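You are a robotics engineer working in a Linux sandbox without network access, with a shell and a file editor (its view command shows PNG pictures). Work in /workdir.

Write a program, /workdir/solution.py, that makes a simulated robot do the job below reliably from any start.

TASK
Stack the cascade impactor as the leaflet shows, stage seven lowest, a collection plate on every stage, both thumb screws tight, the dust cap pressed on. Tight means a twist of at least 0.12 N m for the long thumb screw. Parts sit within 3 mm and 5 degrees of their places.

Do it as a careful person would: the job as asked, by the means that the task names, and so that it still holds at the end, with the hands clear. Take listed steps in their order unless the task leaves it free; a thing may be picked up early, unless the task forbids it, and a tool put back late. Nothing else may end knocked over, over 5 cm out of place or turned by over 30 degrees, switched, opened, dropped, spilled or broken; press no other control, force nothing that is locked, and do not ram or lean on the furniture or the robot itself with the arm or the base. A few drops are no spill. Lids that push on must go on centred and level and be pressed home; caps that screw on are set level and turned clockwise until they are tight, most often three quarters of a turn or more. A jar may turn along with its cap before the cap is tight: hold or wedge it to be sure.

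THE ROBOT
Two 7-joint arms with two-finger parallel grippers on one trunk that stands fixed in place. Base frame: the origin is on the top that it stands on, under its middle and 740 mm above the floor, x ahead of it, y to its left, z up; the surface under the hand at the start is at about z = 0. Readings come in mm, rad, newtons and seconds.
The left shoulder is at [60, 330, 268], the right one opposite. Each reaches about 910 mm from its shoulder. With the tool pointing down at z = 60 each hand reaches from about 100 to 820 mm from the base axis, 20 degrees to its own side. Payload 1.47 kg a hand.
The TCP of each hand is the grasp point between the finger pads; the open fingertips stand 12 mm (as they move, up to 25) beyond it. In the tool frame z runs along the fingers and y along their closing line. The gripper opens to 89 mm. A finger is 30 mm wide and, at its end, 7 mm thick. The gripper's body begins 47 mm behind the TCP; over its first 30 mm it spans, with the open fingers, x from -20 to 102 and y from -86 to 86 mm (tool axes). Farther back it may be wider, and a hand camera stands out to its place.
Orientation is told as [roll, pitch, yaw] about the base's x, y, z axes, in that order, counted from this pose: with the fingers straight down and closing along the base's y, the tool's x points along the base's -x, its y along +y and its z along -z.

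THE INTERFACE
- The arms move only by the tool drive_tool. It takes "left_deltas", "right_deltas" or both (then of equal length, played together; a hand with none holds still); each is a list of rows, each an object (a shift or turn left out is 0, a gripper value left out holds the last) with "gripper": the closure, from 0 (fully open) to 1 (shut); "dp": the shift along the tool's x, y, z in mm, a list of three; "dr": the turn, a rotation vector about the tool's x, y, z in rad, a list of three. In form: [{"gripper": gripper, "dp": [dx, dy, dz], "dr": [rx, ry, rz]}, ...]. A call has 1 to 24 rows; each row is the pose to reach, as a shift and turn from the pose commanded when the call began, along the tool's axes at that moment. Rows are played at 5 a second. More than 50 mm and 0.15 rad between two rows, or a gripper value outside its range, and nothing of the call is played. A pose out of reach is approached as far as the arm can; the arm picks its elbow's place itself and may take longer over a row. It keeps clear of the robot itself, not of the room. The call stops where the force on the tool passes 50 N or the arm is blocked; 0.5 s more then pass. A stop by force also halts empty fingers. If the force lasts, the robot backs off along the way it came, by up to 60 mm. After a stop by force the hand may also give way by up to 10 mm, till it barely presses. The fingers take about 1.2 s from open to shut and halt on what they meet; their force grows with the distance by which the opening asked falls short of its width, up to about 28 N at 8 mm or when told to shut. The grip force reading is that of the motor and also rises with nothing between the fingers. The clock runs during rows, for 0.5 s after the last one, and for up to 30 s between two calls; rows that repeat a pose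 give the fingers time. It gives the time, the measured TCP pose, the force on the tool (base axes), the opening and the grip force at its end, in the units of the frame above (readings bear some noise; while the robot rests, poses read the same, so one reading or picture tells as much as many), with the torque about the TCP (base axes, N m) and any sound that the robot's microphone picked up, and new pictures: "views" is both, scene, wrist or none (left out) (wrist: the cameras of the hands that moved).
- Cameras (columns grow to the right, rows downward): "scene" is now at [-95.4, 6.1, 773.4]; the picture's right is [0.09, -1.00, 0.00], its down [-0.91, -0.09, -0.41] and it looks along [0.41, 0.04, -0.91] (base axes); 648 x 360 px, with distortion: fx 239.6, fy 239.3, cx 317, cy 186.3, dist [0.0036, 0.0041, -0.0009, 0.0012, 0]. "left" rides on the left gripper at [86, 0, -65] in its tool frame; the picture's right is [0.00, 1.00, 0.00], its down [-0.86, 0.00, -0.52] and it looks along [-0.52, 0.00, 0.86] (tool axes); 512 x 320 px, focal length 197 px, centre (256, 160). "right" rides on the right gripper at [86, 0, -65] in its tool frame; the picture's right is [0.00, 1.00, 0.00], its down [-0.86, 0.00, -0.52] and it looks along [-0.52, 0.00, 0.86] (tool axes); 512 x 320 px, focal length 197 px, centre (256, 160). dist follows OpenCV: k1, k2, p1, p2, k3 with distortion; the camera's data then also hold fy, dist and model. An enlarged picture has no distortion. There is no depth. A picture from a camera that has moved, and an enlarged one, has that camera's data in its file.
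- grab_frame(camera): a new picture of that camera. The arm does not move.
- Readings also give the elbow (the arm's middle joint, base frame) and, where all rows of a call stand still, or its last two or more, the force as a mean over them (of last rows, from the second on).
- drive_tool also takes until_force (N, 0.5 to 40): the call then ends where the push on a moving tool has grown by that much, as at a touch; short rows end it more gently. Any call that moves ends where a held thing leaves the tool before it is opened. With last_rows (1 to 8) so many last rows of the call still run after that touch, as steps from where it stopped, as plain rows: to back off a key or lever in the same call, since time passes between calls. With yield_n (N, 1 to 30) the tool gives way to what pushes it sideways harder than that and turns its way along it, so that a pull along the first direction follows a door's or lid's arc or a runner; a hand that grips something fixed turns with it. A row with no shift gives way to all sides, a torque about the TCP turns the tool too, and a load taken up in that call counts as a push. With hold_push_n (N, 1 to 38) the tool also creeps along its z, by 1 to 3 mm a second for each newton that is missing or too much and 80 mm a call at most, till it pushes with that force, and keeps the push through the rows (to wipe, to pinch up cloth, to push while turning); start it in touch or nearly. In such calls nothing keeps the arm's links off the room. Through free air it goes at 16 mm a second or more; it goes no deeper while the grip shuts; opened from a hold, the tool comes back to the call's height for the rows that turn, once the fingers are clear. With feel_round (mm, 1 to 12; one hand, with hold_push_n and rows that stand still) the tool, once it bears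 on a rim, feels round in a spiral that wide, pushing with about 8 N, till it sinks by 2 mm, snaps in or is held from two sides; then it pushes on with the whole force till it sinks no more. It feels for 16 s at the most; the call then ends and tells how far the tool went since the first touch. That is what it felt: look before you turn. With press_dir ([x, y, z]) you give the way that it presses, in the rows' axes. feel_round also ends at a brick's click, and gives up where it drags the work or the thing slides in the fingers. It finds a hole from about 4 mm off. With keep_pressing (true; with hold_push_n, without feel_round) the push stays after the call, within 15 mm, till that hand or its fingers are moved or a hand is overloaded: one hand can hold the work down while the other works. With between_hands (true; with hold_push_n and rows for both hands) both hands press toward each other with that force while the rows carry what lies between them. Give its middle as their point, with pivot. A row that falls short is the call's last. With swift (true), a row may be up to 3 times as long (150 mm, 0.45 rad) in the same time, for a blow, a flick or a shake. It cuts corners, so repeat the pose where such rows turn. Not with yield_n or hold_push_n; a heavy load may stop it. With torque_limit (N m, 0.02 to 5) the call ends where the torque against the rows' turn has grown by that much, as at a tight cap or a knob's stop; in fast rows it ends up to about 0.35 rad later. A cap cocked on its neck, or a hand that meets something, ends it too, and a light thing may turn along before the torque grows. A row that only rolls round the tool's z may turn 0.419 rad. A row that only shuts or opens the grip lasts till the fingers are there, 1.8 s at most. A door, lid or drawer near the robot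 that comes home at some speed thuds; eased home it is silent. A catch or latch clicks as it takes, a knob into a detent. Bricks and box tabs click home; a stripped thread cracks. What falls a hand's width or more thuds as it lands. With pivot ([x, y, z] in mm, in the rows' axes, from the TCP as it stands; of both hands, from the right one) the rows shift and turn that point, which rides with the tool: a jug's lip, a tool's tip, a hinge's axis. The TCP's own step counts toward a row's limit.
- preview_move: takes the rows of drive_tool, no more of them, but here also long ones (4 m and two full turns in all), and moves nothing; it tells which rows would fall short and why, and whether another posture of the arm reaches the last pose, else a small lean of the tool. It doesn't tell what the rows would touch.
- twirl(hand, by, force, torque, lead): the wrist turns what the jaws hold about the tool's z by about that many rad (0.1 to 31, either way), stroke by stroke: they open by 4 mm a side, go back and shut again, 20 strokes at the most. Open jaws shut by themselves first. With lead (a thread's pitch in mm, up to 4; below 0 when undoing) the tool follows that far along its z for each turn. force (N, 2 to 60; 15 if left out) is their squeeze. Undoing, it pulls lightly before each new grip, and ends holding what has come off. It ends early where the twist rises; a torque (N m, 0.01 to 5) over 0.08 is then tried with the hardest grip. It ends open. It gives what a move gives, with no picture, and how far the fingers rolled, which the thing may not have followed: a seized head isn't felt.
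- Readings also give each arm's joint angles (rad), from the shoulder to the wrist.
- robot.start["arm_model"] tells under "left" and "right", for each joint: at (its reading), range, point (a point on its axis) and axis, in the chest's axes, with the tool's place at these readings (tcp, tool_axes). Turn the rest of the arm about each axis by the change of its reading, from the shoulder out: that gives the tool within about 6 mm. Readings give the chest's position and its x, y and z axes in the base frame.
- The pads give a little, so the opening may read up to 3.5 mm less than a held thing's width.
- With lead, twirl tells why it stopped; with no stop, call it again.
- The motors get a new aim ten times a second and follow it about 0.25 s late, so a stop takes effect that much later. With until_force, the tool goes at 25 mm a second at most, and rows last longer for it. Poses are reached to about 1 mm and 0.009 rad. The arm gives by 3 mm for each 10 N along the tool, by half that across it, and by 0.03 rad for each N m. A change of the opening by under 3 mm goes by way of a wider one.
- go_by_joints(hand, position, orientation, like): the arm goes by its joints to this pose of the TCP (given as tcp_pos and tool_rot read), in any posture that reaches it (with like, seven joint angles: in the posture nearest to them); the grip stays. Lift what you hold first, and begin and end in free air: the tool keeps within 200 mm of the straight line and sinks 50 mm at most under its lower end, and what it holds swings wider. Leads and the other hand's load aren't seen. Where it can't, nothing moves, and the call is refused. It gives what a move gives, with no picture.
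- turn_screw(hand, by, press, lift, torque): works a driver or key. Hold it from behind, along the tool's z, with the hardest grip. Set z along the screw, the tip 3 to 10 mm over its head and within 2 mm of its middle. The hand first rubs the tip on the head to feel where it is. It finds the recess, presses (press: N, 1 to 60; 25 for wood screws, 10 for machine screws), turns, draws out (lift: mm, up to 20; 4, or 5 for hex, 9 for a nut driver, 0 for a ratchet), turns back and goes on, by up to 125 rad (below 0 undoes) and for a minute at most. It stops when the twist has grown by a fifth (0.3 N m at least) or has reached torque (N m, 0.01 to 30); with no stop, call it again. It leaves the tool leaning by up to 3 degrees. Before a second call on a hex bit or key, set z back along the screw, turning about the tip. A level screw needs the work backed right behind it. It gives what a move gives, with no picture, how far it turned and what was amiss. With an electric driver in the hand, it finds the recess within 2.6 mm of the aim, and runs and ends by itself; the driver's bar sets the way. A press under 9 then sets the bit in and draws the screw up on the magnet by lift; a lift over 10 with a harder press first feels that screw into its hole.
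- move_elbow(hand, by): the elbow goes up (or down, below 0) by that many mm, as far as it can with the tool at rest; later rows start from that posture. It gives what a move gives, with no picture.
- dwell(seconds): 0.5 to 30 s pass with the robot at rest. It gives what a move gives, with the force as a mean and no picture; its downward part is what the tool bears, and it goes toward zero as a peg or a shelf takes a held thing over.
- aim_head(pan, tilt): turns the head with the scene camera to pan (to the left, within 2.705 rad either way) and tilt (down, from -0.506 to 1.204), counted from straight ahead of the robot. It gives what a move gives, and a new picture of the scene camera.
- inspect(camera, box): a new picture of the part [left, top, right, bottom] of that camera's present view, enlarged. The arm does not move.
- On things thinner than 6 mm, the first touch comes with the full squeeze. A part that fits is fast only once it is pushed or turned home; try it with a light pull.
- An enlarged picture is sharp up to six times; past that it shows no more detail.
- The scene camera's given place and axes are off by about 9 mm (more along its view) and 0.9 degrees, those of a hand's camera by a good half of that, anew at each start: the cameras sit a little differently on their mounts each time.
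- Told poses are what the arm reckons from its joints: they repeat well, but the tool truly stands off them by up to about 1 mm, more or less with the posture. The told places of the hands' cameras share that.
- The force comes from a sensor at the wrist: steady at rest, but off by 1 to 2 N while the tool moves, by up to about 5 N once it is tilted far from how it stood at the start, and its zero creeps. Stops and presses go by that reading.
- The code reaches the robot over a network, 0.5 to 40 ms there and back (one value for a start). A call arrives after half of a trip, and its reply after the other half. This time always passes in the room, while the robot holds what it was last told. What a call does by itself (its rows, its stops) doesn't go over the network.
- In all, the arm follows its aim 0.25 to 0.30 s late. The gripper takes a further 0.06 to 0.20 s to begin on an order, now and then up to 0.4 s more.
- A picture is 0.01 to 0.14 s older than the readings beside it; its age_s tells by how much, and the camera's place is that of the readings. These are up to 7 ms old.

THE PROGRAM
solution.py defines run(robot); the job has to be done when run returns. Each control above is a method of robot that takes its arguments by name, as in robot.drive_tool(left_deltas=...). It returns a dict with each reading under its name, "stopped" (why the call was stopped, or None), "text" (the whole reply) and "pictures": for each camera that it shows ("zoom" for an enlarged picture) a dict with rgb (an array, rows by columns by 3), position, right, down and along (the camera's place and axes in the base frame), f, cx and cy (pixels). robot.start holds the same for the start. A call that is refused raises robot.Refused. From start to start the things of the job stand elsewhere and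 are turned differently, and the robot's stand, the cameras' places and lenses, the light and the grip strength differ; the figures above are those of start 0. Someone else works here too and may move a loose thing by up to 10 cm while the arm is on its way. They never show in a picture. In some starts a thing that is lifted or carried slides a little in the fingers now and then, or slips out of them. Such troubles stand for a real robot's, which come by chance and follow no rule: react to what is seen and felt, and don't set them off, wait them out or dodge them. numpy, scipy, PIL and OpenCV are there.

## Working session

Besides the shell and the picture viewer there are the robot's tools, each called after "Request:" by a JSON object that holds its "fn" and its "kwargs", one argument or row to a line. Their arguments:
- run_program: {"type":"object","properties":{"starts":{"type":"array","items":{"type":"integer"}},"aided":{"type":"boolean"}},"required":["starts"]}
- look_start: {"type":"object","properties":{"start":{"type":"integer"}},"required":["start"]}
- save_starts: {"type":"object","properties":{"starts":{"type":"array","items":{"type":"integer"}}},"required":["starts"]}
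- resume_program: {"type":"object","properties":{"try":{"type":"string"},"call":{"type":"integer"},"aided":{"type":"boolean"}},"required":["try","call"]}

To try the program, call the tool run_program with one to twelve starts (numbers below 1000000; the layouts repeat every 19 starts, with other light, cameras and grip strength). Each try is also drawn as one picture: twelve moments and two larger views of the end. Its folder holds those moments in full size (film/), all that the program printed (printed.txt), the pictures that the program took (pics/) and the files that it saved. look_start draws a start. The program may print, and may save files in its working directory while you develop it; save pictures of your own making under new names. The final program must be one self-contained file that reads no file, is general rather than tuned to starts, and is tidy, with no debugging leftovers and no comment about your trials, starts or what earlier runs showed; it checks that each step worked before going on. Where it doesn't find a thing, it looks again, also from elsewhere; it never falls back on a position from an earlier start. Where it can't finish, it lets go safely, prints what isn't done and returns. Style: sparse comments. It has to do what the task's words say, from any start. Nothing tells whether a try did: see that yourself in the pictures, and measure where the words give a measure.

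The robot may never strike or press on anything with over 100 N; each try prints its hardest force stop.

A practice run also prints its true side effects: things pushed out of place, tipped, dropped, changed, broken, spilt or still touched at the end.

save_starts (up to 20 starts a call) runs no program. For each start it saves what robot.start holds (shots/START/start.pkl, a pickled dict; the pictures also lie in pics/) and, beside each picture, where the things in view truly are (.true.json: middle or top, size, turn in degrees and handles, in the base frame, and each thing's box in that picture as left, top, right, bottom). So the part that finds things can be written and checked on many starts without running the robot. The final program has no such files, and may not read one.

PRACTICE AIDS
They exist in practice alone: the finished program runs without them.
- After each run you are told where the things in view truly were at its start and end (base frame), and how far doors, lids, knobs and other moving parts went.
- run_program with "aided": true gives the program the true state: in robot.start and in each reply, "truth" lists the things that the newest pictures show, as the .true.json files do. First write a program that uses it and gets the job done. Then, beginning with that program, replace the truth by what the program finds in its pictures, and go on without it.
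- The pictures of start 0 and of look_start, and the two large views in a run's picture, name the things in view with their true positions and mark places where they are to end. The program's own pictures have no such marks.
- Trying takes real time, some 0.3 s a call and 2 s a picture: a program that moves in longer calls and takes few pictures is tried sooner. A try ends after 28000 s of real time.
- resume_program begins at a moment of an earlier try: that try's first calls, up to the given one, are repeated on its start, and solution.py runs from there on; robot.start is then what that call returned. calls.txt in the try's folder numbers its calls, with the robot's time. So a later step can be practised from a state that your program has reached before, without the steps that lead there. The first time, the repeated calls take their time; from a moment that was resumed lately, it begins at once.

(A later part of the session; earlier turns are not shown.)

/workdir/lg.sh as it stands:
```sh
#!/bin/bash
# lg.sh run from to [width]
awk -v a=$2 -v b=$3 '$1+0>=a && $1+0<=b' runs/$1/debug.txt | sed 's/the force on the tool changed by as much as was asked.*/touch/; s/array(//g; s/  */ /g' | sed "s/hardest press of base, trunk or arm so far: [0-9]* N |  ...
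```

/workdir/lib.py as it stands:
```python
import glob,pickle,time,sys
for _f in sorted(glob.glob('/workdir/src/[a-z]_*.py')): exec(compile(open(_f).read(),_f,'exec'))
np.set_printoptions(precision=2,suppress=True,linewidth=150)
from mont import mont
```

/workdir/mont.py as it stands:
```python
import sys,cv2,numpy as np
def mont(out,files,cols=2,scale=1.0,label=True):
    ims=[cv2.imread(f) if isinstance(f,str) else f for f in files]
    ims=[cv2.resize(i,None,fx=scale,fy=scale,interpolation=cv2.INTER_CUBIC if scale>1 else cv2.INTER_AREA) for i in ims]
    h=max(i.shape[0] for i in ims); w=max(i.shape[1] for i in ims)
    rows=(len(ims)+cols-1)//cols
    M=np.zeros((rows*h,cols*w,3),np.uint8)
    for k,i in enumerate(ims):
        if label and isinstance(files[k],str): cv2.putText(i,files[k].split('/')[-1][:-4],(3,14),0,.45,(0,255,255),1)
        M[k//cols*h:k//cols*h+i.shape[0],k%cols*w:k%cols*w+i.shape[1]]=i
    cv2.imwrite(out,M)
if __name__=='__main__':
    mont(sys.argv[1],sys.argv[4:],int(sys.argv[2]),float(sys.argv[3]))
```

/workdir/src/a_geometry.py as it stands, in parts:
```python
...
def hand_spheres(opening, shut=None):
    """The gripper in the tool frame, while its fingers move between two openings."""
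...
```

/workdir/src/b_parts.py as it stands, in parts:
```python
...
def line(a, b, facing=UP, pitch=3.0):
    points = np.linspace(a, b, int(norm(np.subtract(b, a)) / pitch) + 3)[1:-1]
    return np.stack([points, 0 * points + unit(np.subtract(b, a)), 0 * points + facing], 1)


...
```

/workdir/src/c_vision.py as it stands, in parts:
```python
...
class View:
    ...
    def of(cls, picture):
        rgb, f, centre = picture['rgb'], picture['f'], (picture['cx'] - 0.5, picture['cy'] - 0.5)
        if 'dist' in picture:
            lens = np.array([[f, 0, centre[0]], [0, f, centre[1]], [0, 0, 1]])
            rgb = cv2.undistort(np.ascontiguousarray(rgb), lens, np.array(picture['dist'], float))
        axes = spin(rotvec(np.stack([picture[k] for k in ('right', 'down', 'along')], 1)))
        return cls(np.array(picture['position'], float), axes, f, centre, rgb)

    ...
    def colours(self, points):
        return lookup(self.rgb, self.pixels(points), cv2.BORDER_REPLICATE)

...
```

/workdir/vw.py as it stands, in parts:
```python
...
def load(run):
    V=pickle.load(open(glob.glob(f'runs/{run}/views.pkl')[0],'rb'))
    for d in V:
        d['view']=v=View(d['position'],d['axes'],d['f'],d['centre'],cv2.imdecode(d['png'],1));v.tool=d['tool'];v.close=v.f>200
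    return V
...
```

Request:
{"fn": "run_program", "kwargs": {
  "starts": [100],
  "aided": true
}}

```text
start 100: the program ran to its end; ended at 24 s after 22 calls; force stops 0; side effects: none; picture: runs/025_start100/film.png
truly, at the start (base frame, mm): impactor base middle [202.0, -53.0, 38.0], turned -93.0 degrees; backup filter middle [380.0, -108.0, 5.0], turned -163.0 degrees; black jet stage middle [295.0, 215.0, 11.0], turned 28.0 degrees; collection plate middle [94.0, -209.0, 5.0], turned 149.0 degrees; purple jet stage middle [196.0, 253.0, 11.0], turned -74.0 degrees; blue jet stage middle [171.0, 390.0, 11.0], turned 21.0 degrees; collection plate middle [358.0, -351.0, 5.0], turned -127.0 degrees; green jet stage middle [418.0, 103.0, 11.0], turned 90.0 degrees; collection plate middle [212.0, -252.0, 5.0], turned -108.0 degrees; yellow jet stage middle [91.0, 147.0, 11.0], turned -155.0 degrees; collection plate middle [58.0, -122.0, 5.0], turned -96.0 degrees; orange jet stage middle [384.0, 280.0, 11.0], turned 87.0 degrees; collection plate middle [254.0, -394.0, 5.0], turned 167.0 degrees; red jet stage middle [225.0, 100.0, 11.0], turned -80.0 degrees; collection plate middle [190.0, -331.0, 5.0], turned 3.0 degrees; inlet cone middle [503.0, 130.0, 31.0], turned 43.0 degrees
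truly, at the end (base frame, mm): impactor base middle [202.0, -53.0, 38.0], turned -93.0 degrees; backup filter middle [380.0, -108.0, 5.0], turned -163.0 degrees; black jet stage middle [295.0, 215.0, 11.0], turned 28.0 degrees; collection plate middle [94.0, -209.0, 5.0], turned 149.0 degrees; purple jet stage middle [196.0, 253.0, 11.0], turned -74.0 degrees; collection plate middle [202.0, -578.0, 5.0], turned 97.0 degrees; blue jet stage middle [171.0, 390.0, 11.0], turned 21.0 degrees; collection plate middle [358.0, -351.0, 5.0], turned -127.0 degrees; green jet stage middle [418.0, 103.0, 11.0], turned 90.0 degrees; collection plate middle [212.0, -252.0, 5.0], turned -108.0 degrees; yellow jet stage middle [91.0, 147.0, 11.0], turned -155.0 degrees; collection plate middle [58.0, -122.0, 5.0], turned -96.0 degrees; orange jet stage middle [384.0, 280.0, 11.0], turned 87.0 degrees; collection plate middle [254.0, -394.0, 5.0], turned 167.0 degrees; red jet stage middle [225.0, 100.0, 11.0], turned -80.0 degrees; collection plate middle [190.0, -331.0, 5.0], turned 3.0 degrees
```

```bash
cd /workdir && cat > t29.py <<'EOF'
from lib import *
ims=[]
for k,(p,(tcp,ax),o) in enumerate(pickle.load(open('runs/025_start100/shape.pkl','rb'))):
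    v=View.of(p);a=1 if k<4 else 0;S=1.8
    u=np.arange(-115,115,1/S);w=np.arange(-190,45,1/S)
    P=tcp+u[None,:,None]*ax[:,a]+w[:,None,None]*ax[:,2]
    im=(255*(v.colours(P)/255)**.6)[...,::-1].astype(np.uint8).copy()
    for t in range(-100,101,20): cv2.line(im,(int((t+115)*S),0),(int((t+115)*S),8),(0,255,255))
    for s in hand_spheres(o): cv2.circle(im,(int((s[a]+115)*S),int((s[2]+190)*S)),int(s[3]*S),(0,0,255),1)
    ims.append(im)
mont('tmp/m.png',ims,3)
EOF
python3 t29.py
```

```text
(no output)
```

View /workdir/tmp/m.png

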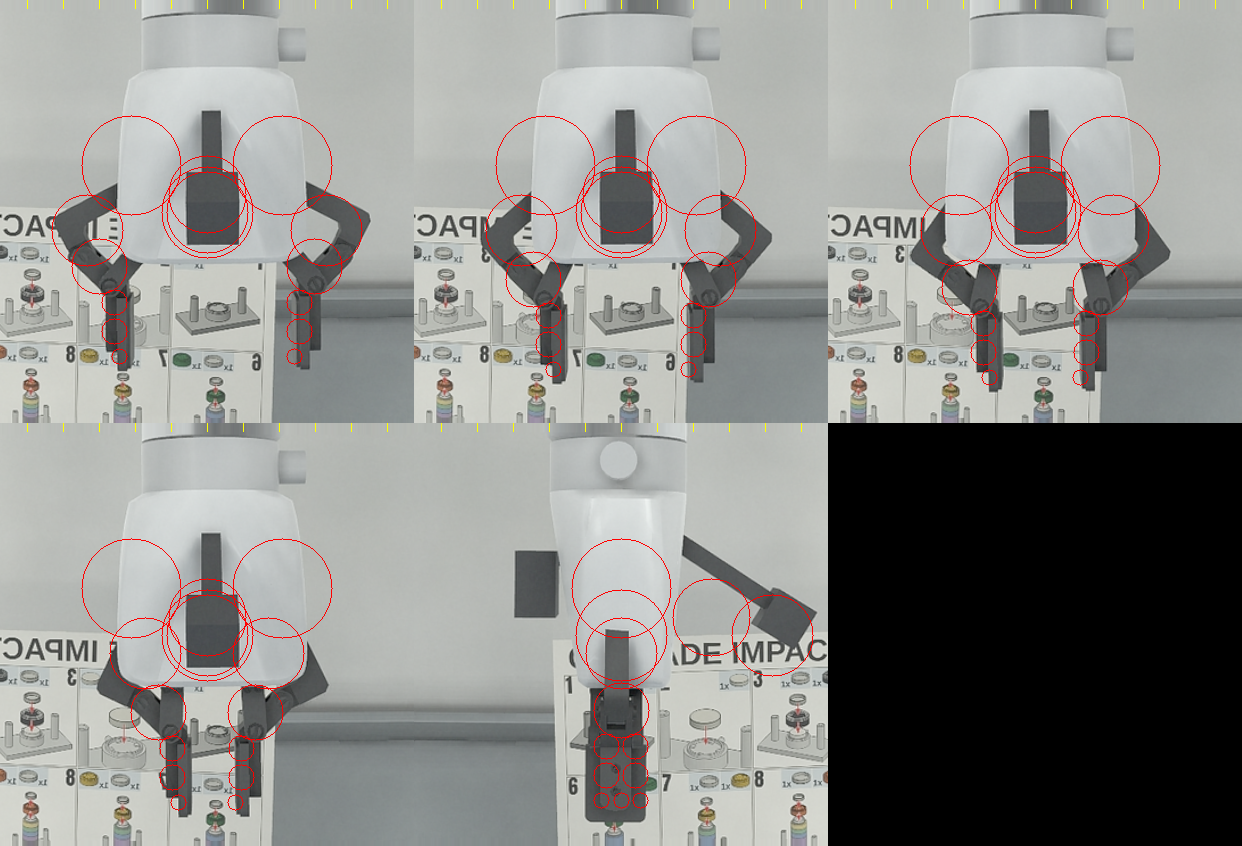

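```bash
cd /workdir && ./lg.sh 021_start98 405 435 160; sed -n '411,415p;588,591p' runs/021_start98/calls.txt | tr '\n' ';'; echo; ./lg.sh 021_start105 512 522 160; sed -n '517,521p' runs/021_start105/calls.txt | tr '\n' ';'; echo; ./lg.sh 021_start101 59 63 250; ./lg.sh 021_start97 455 570 200 | head; grep -h BLOCKED runs/021_start{95,96,97,98,99,100,101,102,105,106}/debug.txt | cut -c1-40 | sed 's/^[0-9]* //' | sort | uniq -c; grep -h "proud\|pressed" runs/021_*/debug.txt; grep -h "twirl" runs/021_start{97,102,105,106}/debug.txt | cut -c1-100
```

```text
406 seen plate left [ 240.18 -168.81 0. ] ('plate', [ 239.64, -167.7 , 1.01]), 0.54) cost 0.32 [ 1.31 0.5 -0.09 2. 0.07 0.65 0.13]
411 grip True 39.2 26.1 [ 0.7 -0.8 0.1] [ 0.38 0.33 -0.09]
412 TROUBLE plate the plate has slipped out
417 review [166. 130.76 0. ] [162.23 133.59 0. ] 1.01 0.94 0.24
418 on top None
422 seen plate left [ 420.83 -174.37 0. ] ('plate', [ 419.62, -177.15, 0.74]), 0.56) cost 0.31 [ 0.95 0.75 -0.01 1.56 0.01 0.84 -0.1 ]
427 grip True 39.2 26.0 [ 0.9 -0.8 0.3] [-0.07 -0.1 -0.09]
430 load [-0.05 0. 27.4 ] [-0.18 0.19 26.66] 0.54 [-0.07 0.18 26.58] 0.0 0.54
431 locate [162.2 132.54 142. ] [ 3.87 -2.6 0.27] 0.0 0.61
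411 627.9 s drive_tool;412 630.5 s drive_tool;413 633.0 s go_by_joints;414 635.1 s dwell;415 636.5 s drive_tool;588 895.5 s drive_tool;589 897.5 s drive_tool;590 899.5 s dwell;591 900.8 s drive_tool;
512 seen screw left [ 33.91 -104.19 8. ] ('screw', [ 40.22, -92.78, 9.2 ]), 0.47) cost 0.41 [ 1.44 -0.05 0.19 2.26 0.01 0.94 0.31]
518 grip True 23.8 19.5 [-0.3 -0.9 0.1] [ 0.34 -0.08 0.08]
518 TROUBLE screw the screw has slipped out
517 727.1 s drive_tool;518 728.6 s drive_tool;519 730.5 s drive_tool;520 732.5 s dwell;521 733.9 s drive_tool;
59 calib left yellow stage 6 [ 8.97 -5.09 3.44] [-10.17 0.5 -3.4 ] [ 0.26 -144.49 22.03] [ 0.21 -1.54 -0.46 0.05 1.41 0.26 0.36 0.2 -0.02 -0.82 -0.42 0.09 -0.73 1.02 0.01 0.85 -0.61 0.28]
61 BLOCKED go_by_joints refused: it found no way there; nothing moved right [ 388.15 -136.85 152. ] [ 0.34 -0.31 0.17 2.31 0.06 1.14 1.65] 0.48 from [ 2.68 -0.45 0.05 1.3 0.03 2.29 -0.05] other [ 1.54 -0.45 0.03 1.3 0.01 2.29 -0.02]
62 BLOCKED go_by_joints refused: it found no way there; nothing moved right [ 388.15 -136.85 152. ] [ 0.53 -0.31 0. 2.31 0. 1.13 -0. ] 0.31 from [ 2.68 -0.45 0.05 1.3 0.03 2.29 -0.05] other [ 1.54 -0.45 0.03 1.3 0.01 2.29 -0.02]
63 BLOCKED go_by_joints refused: it found no way there; nothing moved right [ 388.15 -136.85 152. ] [ 0.72 -0.31 -0.17 2.31 -0.06 1.14 -1.65] 0.48 from [ 2.68 -0.45 0.05 1.3 0.03 2.29 -0.05] other [ 1.54 -0.45 0.03 1.3 0.01 2.29 -0.02]
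63 calib right green stage 0 [0. 0. 0.] [0. 0. 0.] [ 388.15 -136.85 22. ] []
63 TROUBLE survey the right camera could not be calibrated
459 seen plate left [132.68 229.28 0. ] ('plate', [134.11, 230.55, 0.42]), 0.59) cost 1.87 [ 0.47 -0.5 0.31 3.13 0.4 0.91 0.14]
464 grip True 39.2 28.4 [ 0.1 -0.1 0.4] [ 0.45 0.5 -0.06]
469 load [ 9.82 0. 29.07] [10.86 -0.01 28.09] 0.42 [10.98 -0.02 27.97] 0.0 0.42
473 * drive_tool left stopped in row 8 (left hand): touch
473 aside [196. 82. 0.] 0.69
479 seen plate left [196. 82. 0.] ('plate', [196.08, 82.04, 0.23]), 0.55) cost 0.31 [ 1.02 -0.14 0.05 2.91 0.02 0.37 0.01]
484 grip True 39.2 27.5 [-0.1 -0.1 0.5] [-0.32 -0.02 0.21]
488 load [ 0.2 0. 27.7] [ 0.13 0.09 27.05] 0.55 [ 0.13 0.09 27.05] 0.0 0.55
489 locate [367.84 367.84 160. ] [0.09 0.15 0. ] 0.0 0.59
500 * drive_tool left stopped in row 10 (left hand): touch
     41 BLOCKED go_by_joints refused: it fou
      6 BLOCKED go_by_joints refused: it foun
      5 BLOCKED no clear way for the right a
622 home [-1.46  1.04  0.  ] proud 1.58
632 home [-0.52  0.76  0.  ] proud -0.42
703 pressed [ 1.65 -0.52 -1.35] [-7.3  1.1 22.8]
667 home [-2.3 -0.2  0. ] proud 3.02
677 home [-1.37 -0.06  0.  ] proud -1.86
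733 pressed [ 1.35 -0.25  0.55] [-5.8  1.5 21.9]
595 home [-1.75  0.67  0.  ] proud 2.23
605 home [-1.04  0.53  0.  ] proud -1.22
640 pressed [ 1.55  0.04 -1.05] [-4.6  4.4 20.6]
691 home [-3.41  0.09  0.  ] proud 3.98
700 home [-2.56  0.39  0.  ] proud 1.12
731 pressed [ 0.83 -1.49 -0.55] [-3.4  5.9 21.2]
836 home [ 0.17 -0.63  0.  ] proud 0.0
846 home [0.59 0.   0.  ] proud -0.88
881 pressed [ 1.63  0.   -1.35] [-5.7 -2.8 22.1]
832    * twirl left fingers rolled: 4.032 | strokes: 3 | stopped: the twist at the wrist rose to the
842    * twirl left fingers rolled: 4.241 | strokes: 4 | stopped: the twist at the wrist rose to the
618    * twirl right fingers rolled: 4.224 | strokes: 4 | stopped: the twist at the wrist rose to th
628    * twirl left fingers rolled: 4.032 | strokes: 3 | stopped: the twist at the wrist rose to the
663    * twirl right fingers rolled: 4.328 | strokes: 4 | stopped: the twist at the wrist rose to th
673    * twirl left fingers rolled: 4.363 | strokes: 3 | stopped: the twist at the wrist rose to the
591    * twirl right fingers rolled: 4.259 | strokes: 4 | stopped: the twist at the wrist rose to th
601    * twirl left fingers rolled: 4.067 | strokes: 3 | stopped: the twist at the wrist rose to the
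```

```bash
cd /workdir && ls && wc -l src/*.py dev/*.py && cat src/a_geometry.py
```

```text
build.py
chk.py
data.py
dev
ed.py
exp_common.py
kin0.py
lg.sh
lib.py
lib0.py
lint.py
mont.py
pics
plot.py
runs
shots
solution.py
src
st.py
start0
t1.py
t10.py
t11.py
t12.py
t13.py
t14.py
t15.py
t16.py
t17.py
t18.py
t19.py
t2.py
t20.py
t21.py
t22.py
t23.py
t24.py
t25.py
t26.py
t27.py
t28.py
t29.py
t3.py
t4.py
t5.py
t6.py
t7.py
t8.py
t9.py
tmp
vw.py
   321 src/a_geometry.py
   104 src/b_parts.py
   311 src/c_vision.py
   179 src/d_arm.py
   259 src/e_bench.py
   273 src/f_handling.py
   336 src/g_job.py
    12 dev/first.py
    17 dev/full.py
    46 dev/hooks.py
    30 dev/jumps.py
     8 dev/lookup.py
    25 dev/probe.py
    12 dev/replay.py
    12 dev/screw1.py
    42 dev/screw2.py
    12 dev/screw3.py
    17 dev/shape.py
    26 dev/survey.py
  2042 total
"""Assembles the cascade impactor of the leaflet. Lengths are in mm, angles in rad."""
from contextlib import suppress
from functools import partial

import cv2
import numpy as np
from scipy.optimize import least_squares, minimize
from scipy.sparse.csgraph import dijkstra
from scipy.spatial.transform import Rotation


class Trouble(Exception):
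    """A step did not work."""


class Blocked(Trouble):
    """There is no clear way."""


class Dropped(Trouble):
    """A part has slipped out of the fingers."""


# ---------------------------------------------------------------- geometry

UP = np.array([0.0, 0.0, 1.0])
DOWN = np.diag([-1.0, 1.0, -1.0])


def wrap(angle, period=2 * np.pi):
    return (angle + period / 2) % period - period / 2


def norm(v):
    return np.linalg.norm(v, axis=-1)


def unit(v):
    return v / np.maximum(norm(v), 1e-9)[..., None]


def apart(a, b):
    return norm(np.subtract(a, b)[..., :2])


def bearing(v):
    return np.arctan2(v[1], v[0])


def heading(angle):
    return np.stack([np.cos(angle), np.sin(angle), np.zeros_like(angle)], -1)


def turn(axis, angle):
    angle = np.asarray(angle, float)
    i, j = (axis + 1) % 3, (axis + 2) % 3
    m = np.zeros(angle.shape + (3, 3))
    m[..., axis, axis] = 1
    m[..., i, i] = m[..., j, j] = np.cos(angle)
    m[..., j, i], m[..., i, j] = np.sin(angle), -np.sin(angle)
    return m


def spin(rotvec):
    return Rotation.from_rotvec(rotvec).as_matrix()


def rotvec(matrix):
    return Rotation.from_matrix(matrix).as_rotvec()


def down(yaw, lean=0.0):
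    return turn(2, yaw) @ DOWN @ turn(1, lean)


def grid(*axes):
    return np.stack(np.meshgrid(*axes, indexing='ij'), -1).reshape(-1, len(axes))


def beads(a, b, radius, pitch=None):
    """Spheres (x, y, z, r) strung from a to b."""
    count = int(np.ceil(norm(np.subtract(b, a)) / (pitch or radius))) + 1
    return np.c_[np.linspace(a, b, count), np.full(count, radius)]


# ---------------------------------------------------------------- the arms' shape

SIDE = {'left': 1, 'right': -1}
UPPER_ARM = np.array([52.5, 0.0, 293.0])
FOREARM = np.array([-77.5, 0.0, 342.5])
WRIST_TO_TCP = np.array([-76.0, 0.0, 246.8])
FLANGE = np.diag([-1.0, -1.0, 1.0])
JOINT_LOW = np.array([-3.054, -2.024, -3.054, -0.052, -3.054, -1.658, -3.054])
JOINT_HIGH = np.array([3.054, 2.059, 3.054, 3.159, 3.054, 3.106, 3.054])
FULL_OPENING = 89.0
CAMERA_PLACE = np.array([86.2, 0.0, -65.3])
CAMERA_TILT = 0.5436
CAMERA_AXES = turn(1, -CAMERA_TILT) @ turn(2, np.pi / 2)

# (joint frame, origin: shoulder, elbow or wrist, spheres) of the right arm; the left is its mirror image
LINKS = [
    (0, 0, beads((0, 0, -250), (0, 0, 0), 48, 32)),
    (1, 0, beads((0, 80, 0), (0, 80, 135), 49)),
    (1, 0, beads((0, 15, 120), (0, 0, 210), 50)),
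    (2, 0, beads((25, 5, 255), (52, 15, 293), 48)),
    (3, 1, beads((0, -75, 0), (-77, -70, 125), 44)),
    (3, 1, beads((-77, -10, 120), (-77, 0, 235), 42)),
    (4, 2, beads((0, -45, -65), (0, -55, 0), 34)),
    (5, 2, beads((0, 0, 0), (-38, 0, 0), 39)),
    (5, 2, beads((-76, 0, 0), (-76, 0, 112), 39)),
    (5, 2, np.array([[-76, 0, 148, 48.0]])),
]
COLUMN = len(LINKS[0][2])
INNER_LINKS = sum(len(link[2]) for link in LINKS[:4])
OUTER_LINKS = sum(len(link[2]) for link in LINKS[:6])
ALL_LINKS = sum(len(link[2]) for link in LINKS)


def shoulder(hand):
    return np.array([60.0, 330.0 * SIDE[hand], 268.0])


def joint_signs(hand):
    return np.where(np.arange(7) % 2, 1, -SIDE[hand])


def fingertip(opening):
    """How far the fingertips stand beyond the TCP."""
    return np.sqrt(55.0 ** 2 - (opening / 2 - 9) ** 2) - 30


def hand_spheres(opening, shut=None):
    """The gripper in the tool frame, while its fingers move between two openings."""
    half = opening / 2
    tip = fingertip(opening if shut is None else shut)
    spheres = [(84, 0, -72, 23), (50, 0, -82, 22), (0, 0, -72, 26)]
    for s in (1, -1):
        spheres += [(x, s * (half + 4), tip - 4, 4.5) for x in (-11, 0, 11)]
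        spheres += [(x, s * (half + 7), tip - z, 7.5) for x in (-8, 8) for z in (18, 34)]
        spheres += [(0, s * (half + 15), tip - 54, 16), (0, s * (half + 22), -62, 20), (0, s * 42, -98, 28)]
    return np.array(spheres, float)


def chain(hand, q):
    """Joint frames, the (shoulder, elbow, wrist) points, the TCP and the tool axes."""
    q = np.asarray(q) * joint_signs(hand)
    frames = [turn(2, q[..., 0])]
    for k in range(1, 7):
        frames.append(frames[-1] @ turn(1 if k % 2 else 2, q[..., k]))
    elbow = shoulder(hand) + frames[2] @ UPPER_ARM
    wrist = elbow + frames[3] @ FOREARM
    points = (np.broadcast_to(shoulder(hand), elbow.shape), elbow, wrist)
    return frames, points, wrist + frames[5] @ WRIST_TO_TCP, frames[6] @ FLANGE


def tool_pose(hand, q):
    return chain(hand, q)[2:]


def arm_spheres(hand, q, tool):
    frames, points, tcp, axes = chain(hand, np.atleast_2d(q))
    mirror = [1, -SIDE[hand], 1]
    placed = [(frames[f], points[o], s[:, :3] * mirror) for f, o, s in LINKS] + [(axes, tcp, tool[:, :3])]
    centres = np.concatenate([p[:, None] + s @ m.transpose(0, 2, 1) for m, p, s in placed], 1)
    return centres, np.concatenate([link[2][:, 3] for link in LINKS] + [tool[:, 3]])


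def joint_room(q):
    return np.minimum(q - JOINT_LOW, JOINT_HIGH - q).min(-1)


def postures(hand, tcp, axes):
    """Joint angles that put the tool at a pose, sampled along the last joint."""
    q7 = np.arange(-3, 3.001, 0.05)
    r6 = axes @ FLANGE @ turn(2, -q7)
    reach = tcp - r6 @ WRIST_TO_TCP - shoulder(hand)
    a, b = norm(UPPER_ARM), norm(FOREARM)
    bend = (norm(reach) ** 2 - a * a - b * b) / (2 * a * b)
    q4 = np.arcsin(UPPER_ARM[0] / a) - np.arcsin(FOREARM[0] / b) + np.arccos(np.clip(bend, -1, 1))
    folded = UPPER_ARM + turn(1, q4) @ FOREARM
    slant = np.arctan2(folded[:, 0], folded[:, 2])
    reach = unit(reach)
    along = (reach * r6[:, :, 1]).sum(1)
    across = r6[:, :, 1] - along[:, None] * reach
    share = -along / np.tan(q4 - slant) / np.maximum(norm(across), 1e-9)
    ok = (np.abs(bend) < 0.985) & (np.abs(share) < 1)
    q7, r6, reach, q4, slant, across, share = (v[ok] for v in (q7, r6, reach, q4, slant, unit(across), share))
    found = []
    for way in (1, -1):
        out = share[:, None] * across + way * np.sqrt(1 - share ** 2)[:, None] * np.cross(reach, across)
        r3 = np.stack([out, np.cross(reach, out), reach], 2) @ turn(1, -slant)
        wrist = (r3 @ turn(1, q4)).transpose(0, 2, 1) @ r6
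        q1, q3 = np.arctan2(r3[:, 1, 2], r3[:, 0, 2]), np.arctan2(r3[:, 2, 1], -r3[:, 2, 0])
        q2 = np.arccos(np.clip(r3[:, 2, 2], -1, 1))
        rest = [q4, np.arctan2(-wrist[:, 0, 1], wrist[:, 1, 1]), np.arctan2(-wrist[:, 2, 0], wrist[:, 2, 2]), q7]
        found += [np.stack([q1, q2, q3] + rest, 1), np.stack([wrap(q1 + np.pi), -q2, wrap(q3 + np.pi)] + rest, 1)]
    q = np.vstack(found) * joint_signs(hand)
    return q[joint_room(q) > 0.04]


def follow(hand, q, tcp, axes):
    """Where postures end up when the tool goes straight to a pose, and whether they get there."""
    for _ in range(12):
        frames, points, at, now = chain(hand, q)
        error = np.c_[(tcp - at) / 300, rotvec(axes @ now.transpose(0, 2, 1))]
        size = norm(error)
        if size.max() < 2e-3:
            break
        pivots = np.stack([points[o] for o in (0, 0, 0, 1, 2, 2)] + [at], 1)
        about = np.stack([m[:, :, 1 if k % 2 else 2] for k, m in enumerate(frames)], 1) * joint_signs(hand)[:, None]
        rates = np.concatenate([np.cross(about, at[:, None] - pivots) / 300, about], 2)
        step = error * np.minimum(1, 0.12 / np.maximum(size, 1e-9))[:, None]
        q = q + (rates @ np.linalg.solve(rates.transpose(0, 2, 1) @ rates + 1e-3 * np.eye(6), step[..., None]))[..., 0]
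    return q, (size < 5e-3) & (joint_room(q) > 0.03) & (q[:, 3] > 0.6)


def awkwardness(q):
    twist = q[:, 2] * np.maximum(np.abs(np.sin(q[:, 1])), 0.4)
    stretched = np.maximum(1.2 - q[:, 3], 0)
    cramped = np.maximum(0.2 - joint_room(q), 0)
    return twist ** 2 + 0.5 * q[:, 4] ** 2 + 0.06 * q[:, 6] ** 2 + 6 * stretched ** 2 + 8 * cramped


# ---------------------------------------------------------------- keeping clear

def block(at, top, radius=0.0, half=(0.0, 0.0), yaw=0.0, foot=-50.0):
    """An upright obstacle: a rectangle grown by a radius."""
    return [at[0], at[1], np.cos(yaw), np.sin(yaw), half[0], half[1], radius, foot, top]


def block_distance(points, blocks):
    x, y, c, s, a, b, radius, foot, top = np.array(blocks, np.float32).T
    points = np.asarray(points, np.float32)
    dx, dy, z = points[..., :1] - x, points[..., 1:2] - y, points[..., 2:]
    u, v = np.abs(c * dx + s * dy) - a, np.abs(c * dy - s * dx) - b
    beside = np.sqrt(np.maximum(u, 0) ** 2 + np.maximum(v, 0) ** 2) + np.minimum(np.maximum(u, v), 0) - radius
    over = np.maximum(z - top, foot - z)
    inside = np.minimum(np.maximum(beside, over), 0)
    return (np.sqrt(np.maximum(beside, 0) ** 2 + np.maximum(over, 0) ** 2) + inside).min(-1)


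def sphere_gap(a, a_radii, b, b_radii):
    squares = (a * a).sum(-1)[..., None] + (b * b).sum(-1)[..., None, :] - 2 * a @ b.swapaxes(-1, -2)
    return (np.sqrt(np.maximum(squares, 0)) - a_radii[:, None] - b_radii).min((-1, -2))


def leeway(gap):
    """What a gap to the robot's own body counts for: its controller keeps a wider berth."""
    return (gap - 3) / 2


MAST = np.vstack([beads((0, 0, 110), (-165, 0, 850), 20, 25), (-125, 0, 810, 100)])
MAST_FOOT = [block((0, 0), 58, 49), block((0, 0), 100, 42), block((-15, 0), 115, 5, (80, 22), 0, 85)]
ARM_FEET = [b for hand in SIDE for b in (block(shoulder(hand), 14, 64),
                                         block(shoulder(hand) - [60, 0, 0], 50, 10, (30, 18)))]


class Space:
    """What one arm, with the spheres of its hand and load, has to keep clear of."""

    def __init__(self, hand, tool, blocks, spheres):
        self.hand, self.tool, self.blocks, self.spheres = hand, tool, blocks, spheres

    def clearance(self, q):
        centres, radii = arm_spheres(self.hand, q, self.tool)
        moving, moving_radii = centres[:, COLUMN:], radii[COLUMN:]
        inner = centres[:, :INNER_LINKS], radii[:INNER_LINKS]
        gaps = [
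            (block_distance(moving, self.blocks) - moving_radii).min(1),
            (centres[:, COLUMN:ALL_LINKS + 2, 2] - radii[COLUMN:ALL_LINKS + 2]).min(1) - 8,
            leeway(sphere_gap(moving, moving_radii, self.spheres[:, :3], self.spheres[:, 3])),
            leeway(sphere_gap(centres[:, OUTER_LINKS:], radii[OUTER_LINKS:], *inner)),
        ]
        return np.min(gaps, 0)

    def between(self, a, b):
        return np.linspace(a, b, int(np.abs(b - a) @ [6, 6, 4, 5, 2, 3, 1] / 0.25) + 3)

    def route(self, start, goal):
        """Postures that lead from start to goal by straight, clear joint moves."""
        ends = np.array([start, goal])
        margins = np.minimum(self.clearance(ends) - 2, 20)
        tcp, axes = tool_pose(self.hand, ends)
        floor = tcp[:, 2].min() - 25

        def passable(a, b):
            q = self.between(a, b)
            at = tool_pose(self.hand, q)[0]
            wanted = np.minimum((margins + np.maximum(norm(q[:, None] - ends) - 0.3, 0) * 20).min(1), 18)
            return at[:, 2].min() > floor and all(
                np.all(self.clearance(q[k::3]) > wanted[k::3]) for k in range(3))

        if passable(start, goal):
            return [goal]
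        nodes = [ends, ends * [1, 0, 0, 0, 0, 0, 1] + [0, -0.6, 0, 1.9, 0, 1.85, 0]]
        for rise in (70, 160, 280):
            raised, reached = follow(self.hand, ends, tcp + rise * UP, axes)
            nodes.append(raised[reached])
        nodes = np.vstack(nodes)
        chance = np.random.default_rng(0)
        mixed = nodes[chance.integers(len(nodes), size=(2, 90))].mean(0) + chance.normal(0, 0.3, (90, 7))
        extra = np.vstack([nodes[2:], mixed])
        useful = (joint_room(extra) > 0.05) & (self.clearance(extra) > margins.min()) & (extra[:, 3] > 0.7)
        nodes = np.vstack([ends, extra[useful]])
        costs = norm((nodes[:, None] - nodes) * [1, 1, 1, 1, 0.6, 0.6, 0.2]) + 0.25
        checked = set()
        for _ in range(400):
            previous = dijkstra(costs, indices=1, return_predecessors=True)[1]
            if previous[0] < 0:
                break
            path = [0]
            while path[-1] != 1:
                path.append(previous[path[-1]])
            for a, b in zip(path, path[1:]):
                if (a, b) not in checked and not passable(nodes[a], nodes[b]):
                    costs[a, b] = costs[b, a] = 0
                    break
                checked.add((a, b))
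            else:
                return list(nodes[path[1:]])
        raise Blocked(f'no clear way for the {self.hand} arm')
```

```bash
cd /workdir && cat src/b_parts.py
```

```text
# ---------------------------------------------------------------- the parts
# An outline is an array of edge points, each with its place, its direction and the way that it faces.

def ring(radius, z, at=0.0, outward=False):
    out = heading(np.linspace(0, 2 * np.pi, int(2.5 * radius) + 16, endpoint=False) + radius)
    return np.stack([radius * out + [at, 0, z], np.cross(UP, out), out if outward else 0 * out + UP], 1)


def line(a, b, facing=UP, pitch=3.0):
    points = np.linspace(a, b, int(norm(np.subtract(b, a)) / pitch) + 3)[1:-1]
    return np.stack([points, 0 * points + unit(np.subtract(b, a)), 0 * points + facing], 1)


def rectangle(a, b, z, outward=False, pitch=3.0):
    corners = np.array([[a, b, z], [-a, b, z], [-a, -b, z], [a, -b, z], [a, b, z]], float)
    return np.vstack([line(p, q, np.cross(unit(q - p), UP) if outward else UP, pitch)
                      for p, q in zip(corners, corners[1:])])


def spigot(z):
    return np.vstack([ring(27.9, z), ring(21.1, z + 4), ring(23, z + 4), ring(24, z + 3.3), ring(20.2, z + 3.3)])


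class Kind:
    def __init__(self, name, width, height, bite, outline, length=None, border=4):
        self.name, self.width, self.height, self.length = name, width, height, length or width
        self.bite = bite  # height of the fingertips over the part's foot
        self.border = border  # round the part in a close-up; a fluted knob looks round only from afar
        self.outline = np.vstack(outline)

    def spheres(self):
        if self is SCREW:
            return beads(4 * UP, SHANK * UP, 4, 12)
        if self is YOKE:
            return np.c_[grid(np.linspace(-68, 68, 7), [-10, 10], [6]), np.full(14, 6)]
        return np.c_[(self.width / 2 - 5) * heading(np.arange(8) * np.pi / 4) + 5 * UP, np.full(8, 5)]


SEAT_HEIGHT, STAGE_PITCH, LUG_HEIGHT, CONE_SHOULDER = 34.0, 18.0, 2.0, 32.0
POST_SPAN, POST_HEIGHT, SHANK, STAND_FLOOR, STAND_HEIGHT = 60.0, 75.0, 143.0, 8.0, 60.0
THREAD_PITCH = 1.0
STAGE_ORDER = ['black', 'purple', 'blue', 'green', 'yellow', 'orange', 'red']
HUES = {'red': 0, 'orange': 24, 'yellow': 48, 'green': 138, 'blue': 218, 'purple': 272}

POSTS = np.vstack([ring(r, z, s * POST_SPAN) for s in (1, -1) for r, z in ((8.9, 75), (5.9, 75), (3.15, 72))])
BASE = Kind('base', 90, 75, 16, [spigot(SEAT_HEIGHT), POSTS, rectangle(85, 45, 12, pitch=5)], 170)
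STAGE = Kind('stage', 56, 22, 3.5, [spigot(STAGE_PITCH), ring(28, 0.6, outward=True)])
PLATE = Kind('plate', 39, 10, 3.5, [ring(19.6, 10), ring(17.2, 10), ring(19.4, 0.5, outward=True)])
FILTER = Kind('filter', 39, 10, 3.5, [ring(19.6, 10), ring(19.4, 0.5, outward=True)])
CONE = Kind('cone', 56, 62, 3.5, [ring(27.9, 18), ring(15, 32), ring(8.9, 60.8), ring(8, 62), ring(5.4, 62),
                                  ring(28, 0.6, outward=True)])
YOKE = Kind('yoke', 32, 11, 2.5, [rectangle(74, 16, 11), rectangle(74, 16, 0, True), ring(9.8, 11),
                                  ring(3.8, 11, POST_SPAN), ring(3.8, 11, -POST_SPAN)], 148)
SCREW = Kind('screw', 24, 155, 143.5, [ring(11.1, 155), ring(11.8, SHANK + 0.6, outward=True)], border=35)
CAP = Kind('cap', 24, 15.4, 4, [ring(10.4, 15.4), ring(11.9, 14), ring(11.9, 0.3, outward=True)])
FOOTPRINT = np.vstack([POSTS, rectangle(85, 45, 12)])
TUBE_TOP = np.vstack([ring(8.9, -1.2), ring(8, 0), ring(5.4, 0)])
YOKE_HOLE = np.vstack([ring(3.8, 0), ring(3.8, -YOKE.height, outward=True) * [[1], [1], [-1]]])
SCREW_TIP = np.vstack([line((0, s * r, a), (0, s * r, b), (-1, 0, 0), 2)
                       for s in (1, -1) for r, a, b in ((3, 0, 14), (2.4, 18, 40))]
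                      + [ring(3, 0, outward=True), ring(2.4, 14, outward=True)] * 2)


class Thing:
    """A part on the table, by the middle of its foot."""

    def __init__(self, kind, at, yaw=0.0, colour=None, score=0.0):
        self.kind, self.at, self.yaw, self.colour, self.score = kind, np.array(at, float), yaw, colour, score
        self.rough = self.relayed = False
        self.filter_votes = {FILTER: 1, PLATE: -1}.get(kind, 0)

    @property
    def name(self):
        return f'{self.colour} {self.kind.name}' if self.colour else self.kind.name

    def blocks(self):
        at, kind = self.at, self.kind
        grown = 8.0 if self.rough and kind.height > 70 else 0.0
        if kind is BASE:
            posts = [block(at + s * POST_SPAN * heading(self.yaw), POST_HEIGHT, 9 + grown) for s in (1, -1)]
            return posts + [block(at, 12, grown, (85, 45), self.yaw), block(at, SEAT_HEIGHT + 4, 28 + grown),
                            block(at, 27, 4 + grown, (0, 46), self.yaw)]
        if kind is YOKE:
            return [block(at, at[2] + kind.height, grown, (74, 16), self.yaw)]
        if kind is CONE:
            return [block(at, at[2] + top, radius) for top, radius in ((19, 28), (26, 22), (32, 15), (62, 9))]
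        return [block(at, at[2] + kind.height, kind.width / 2 + grown)]

    def resembles(self, other):
        return self.name == other.name or {self.kind, other.kind} == {PLATE, FILTER}

    def outranks(self, earlier):
        """Whether this sighting is to be believed over an earlier one at the same place."""
        if self.resembles(earlier):
            return True
        weight, earlier_weight = (t.score * t.kind.length * (0.6 if t.rough else 1) for t in (self, earlier))
        return weight > earlier_weight


def overlap(a, b, margin=-8.0):
    small, large = sorted((a, b), key=lambda thing: thing.kind.length)
    return block_distance(small.at * [1, 1, 0] - 20 * UP, large.blocks()) < small.kind.width / 2 + margin
```

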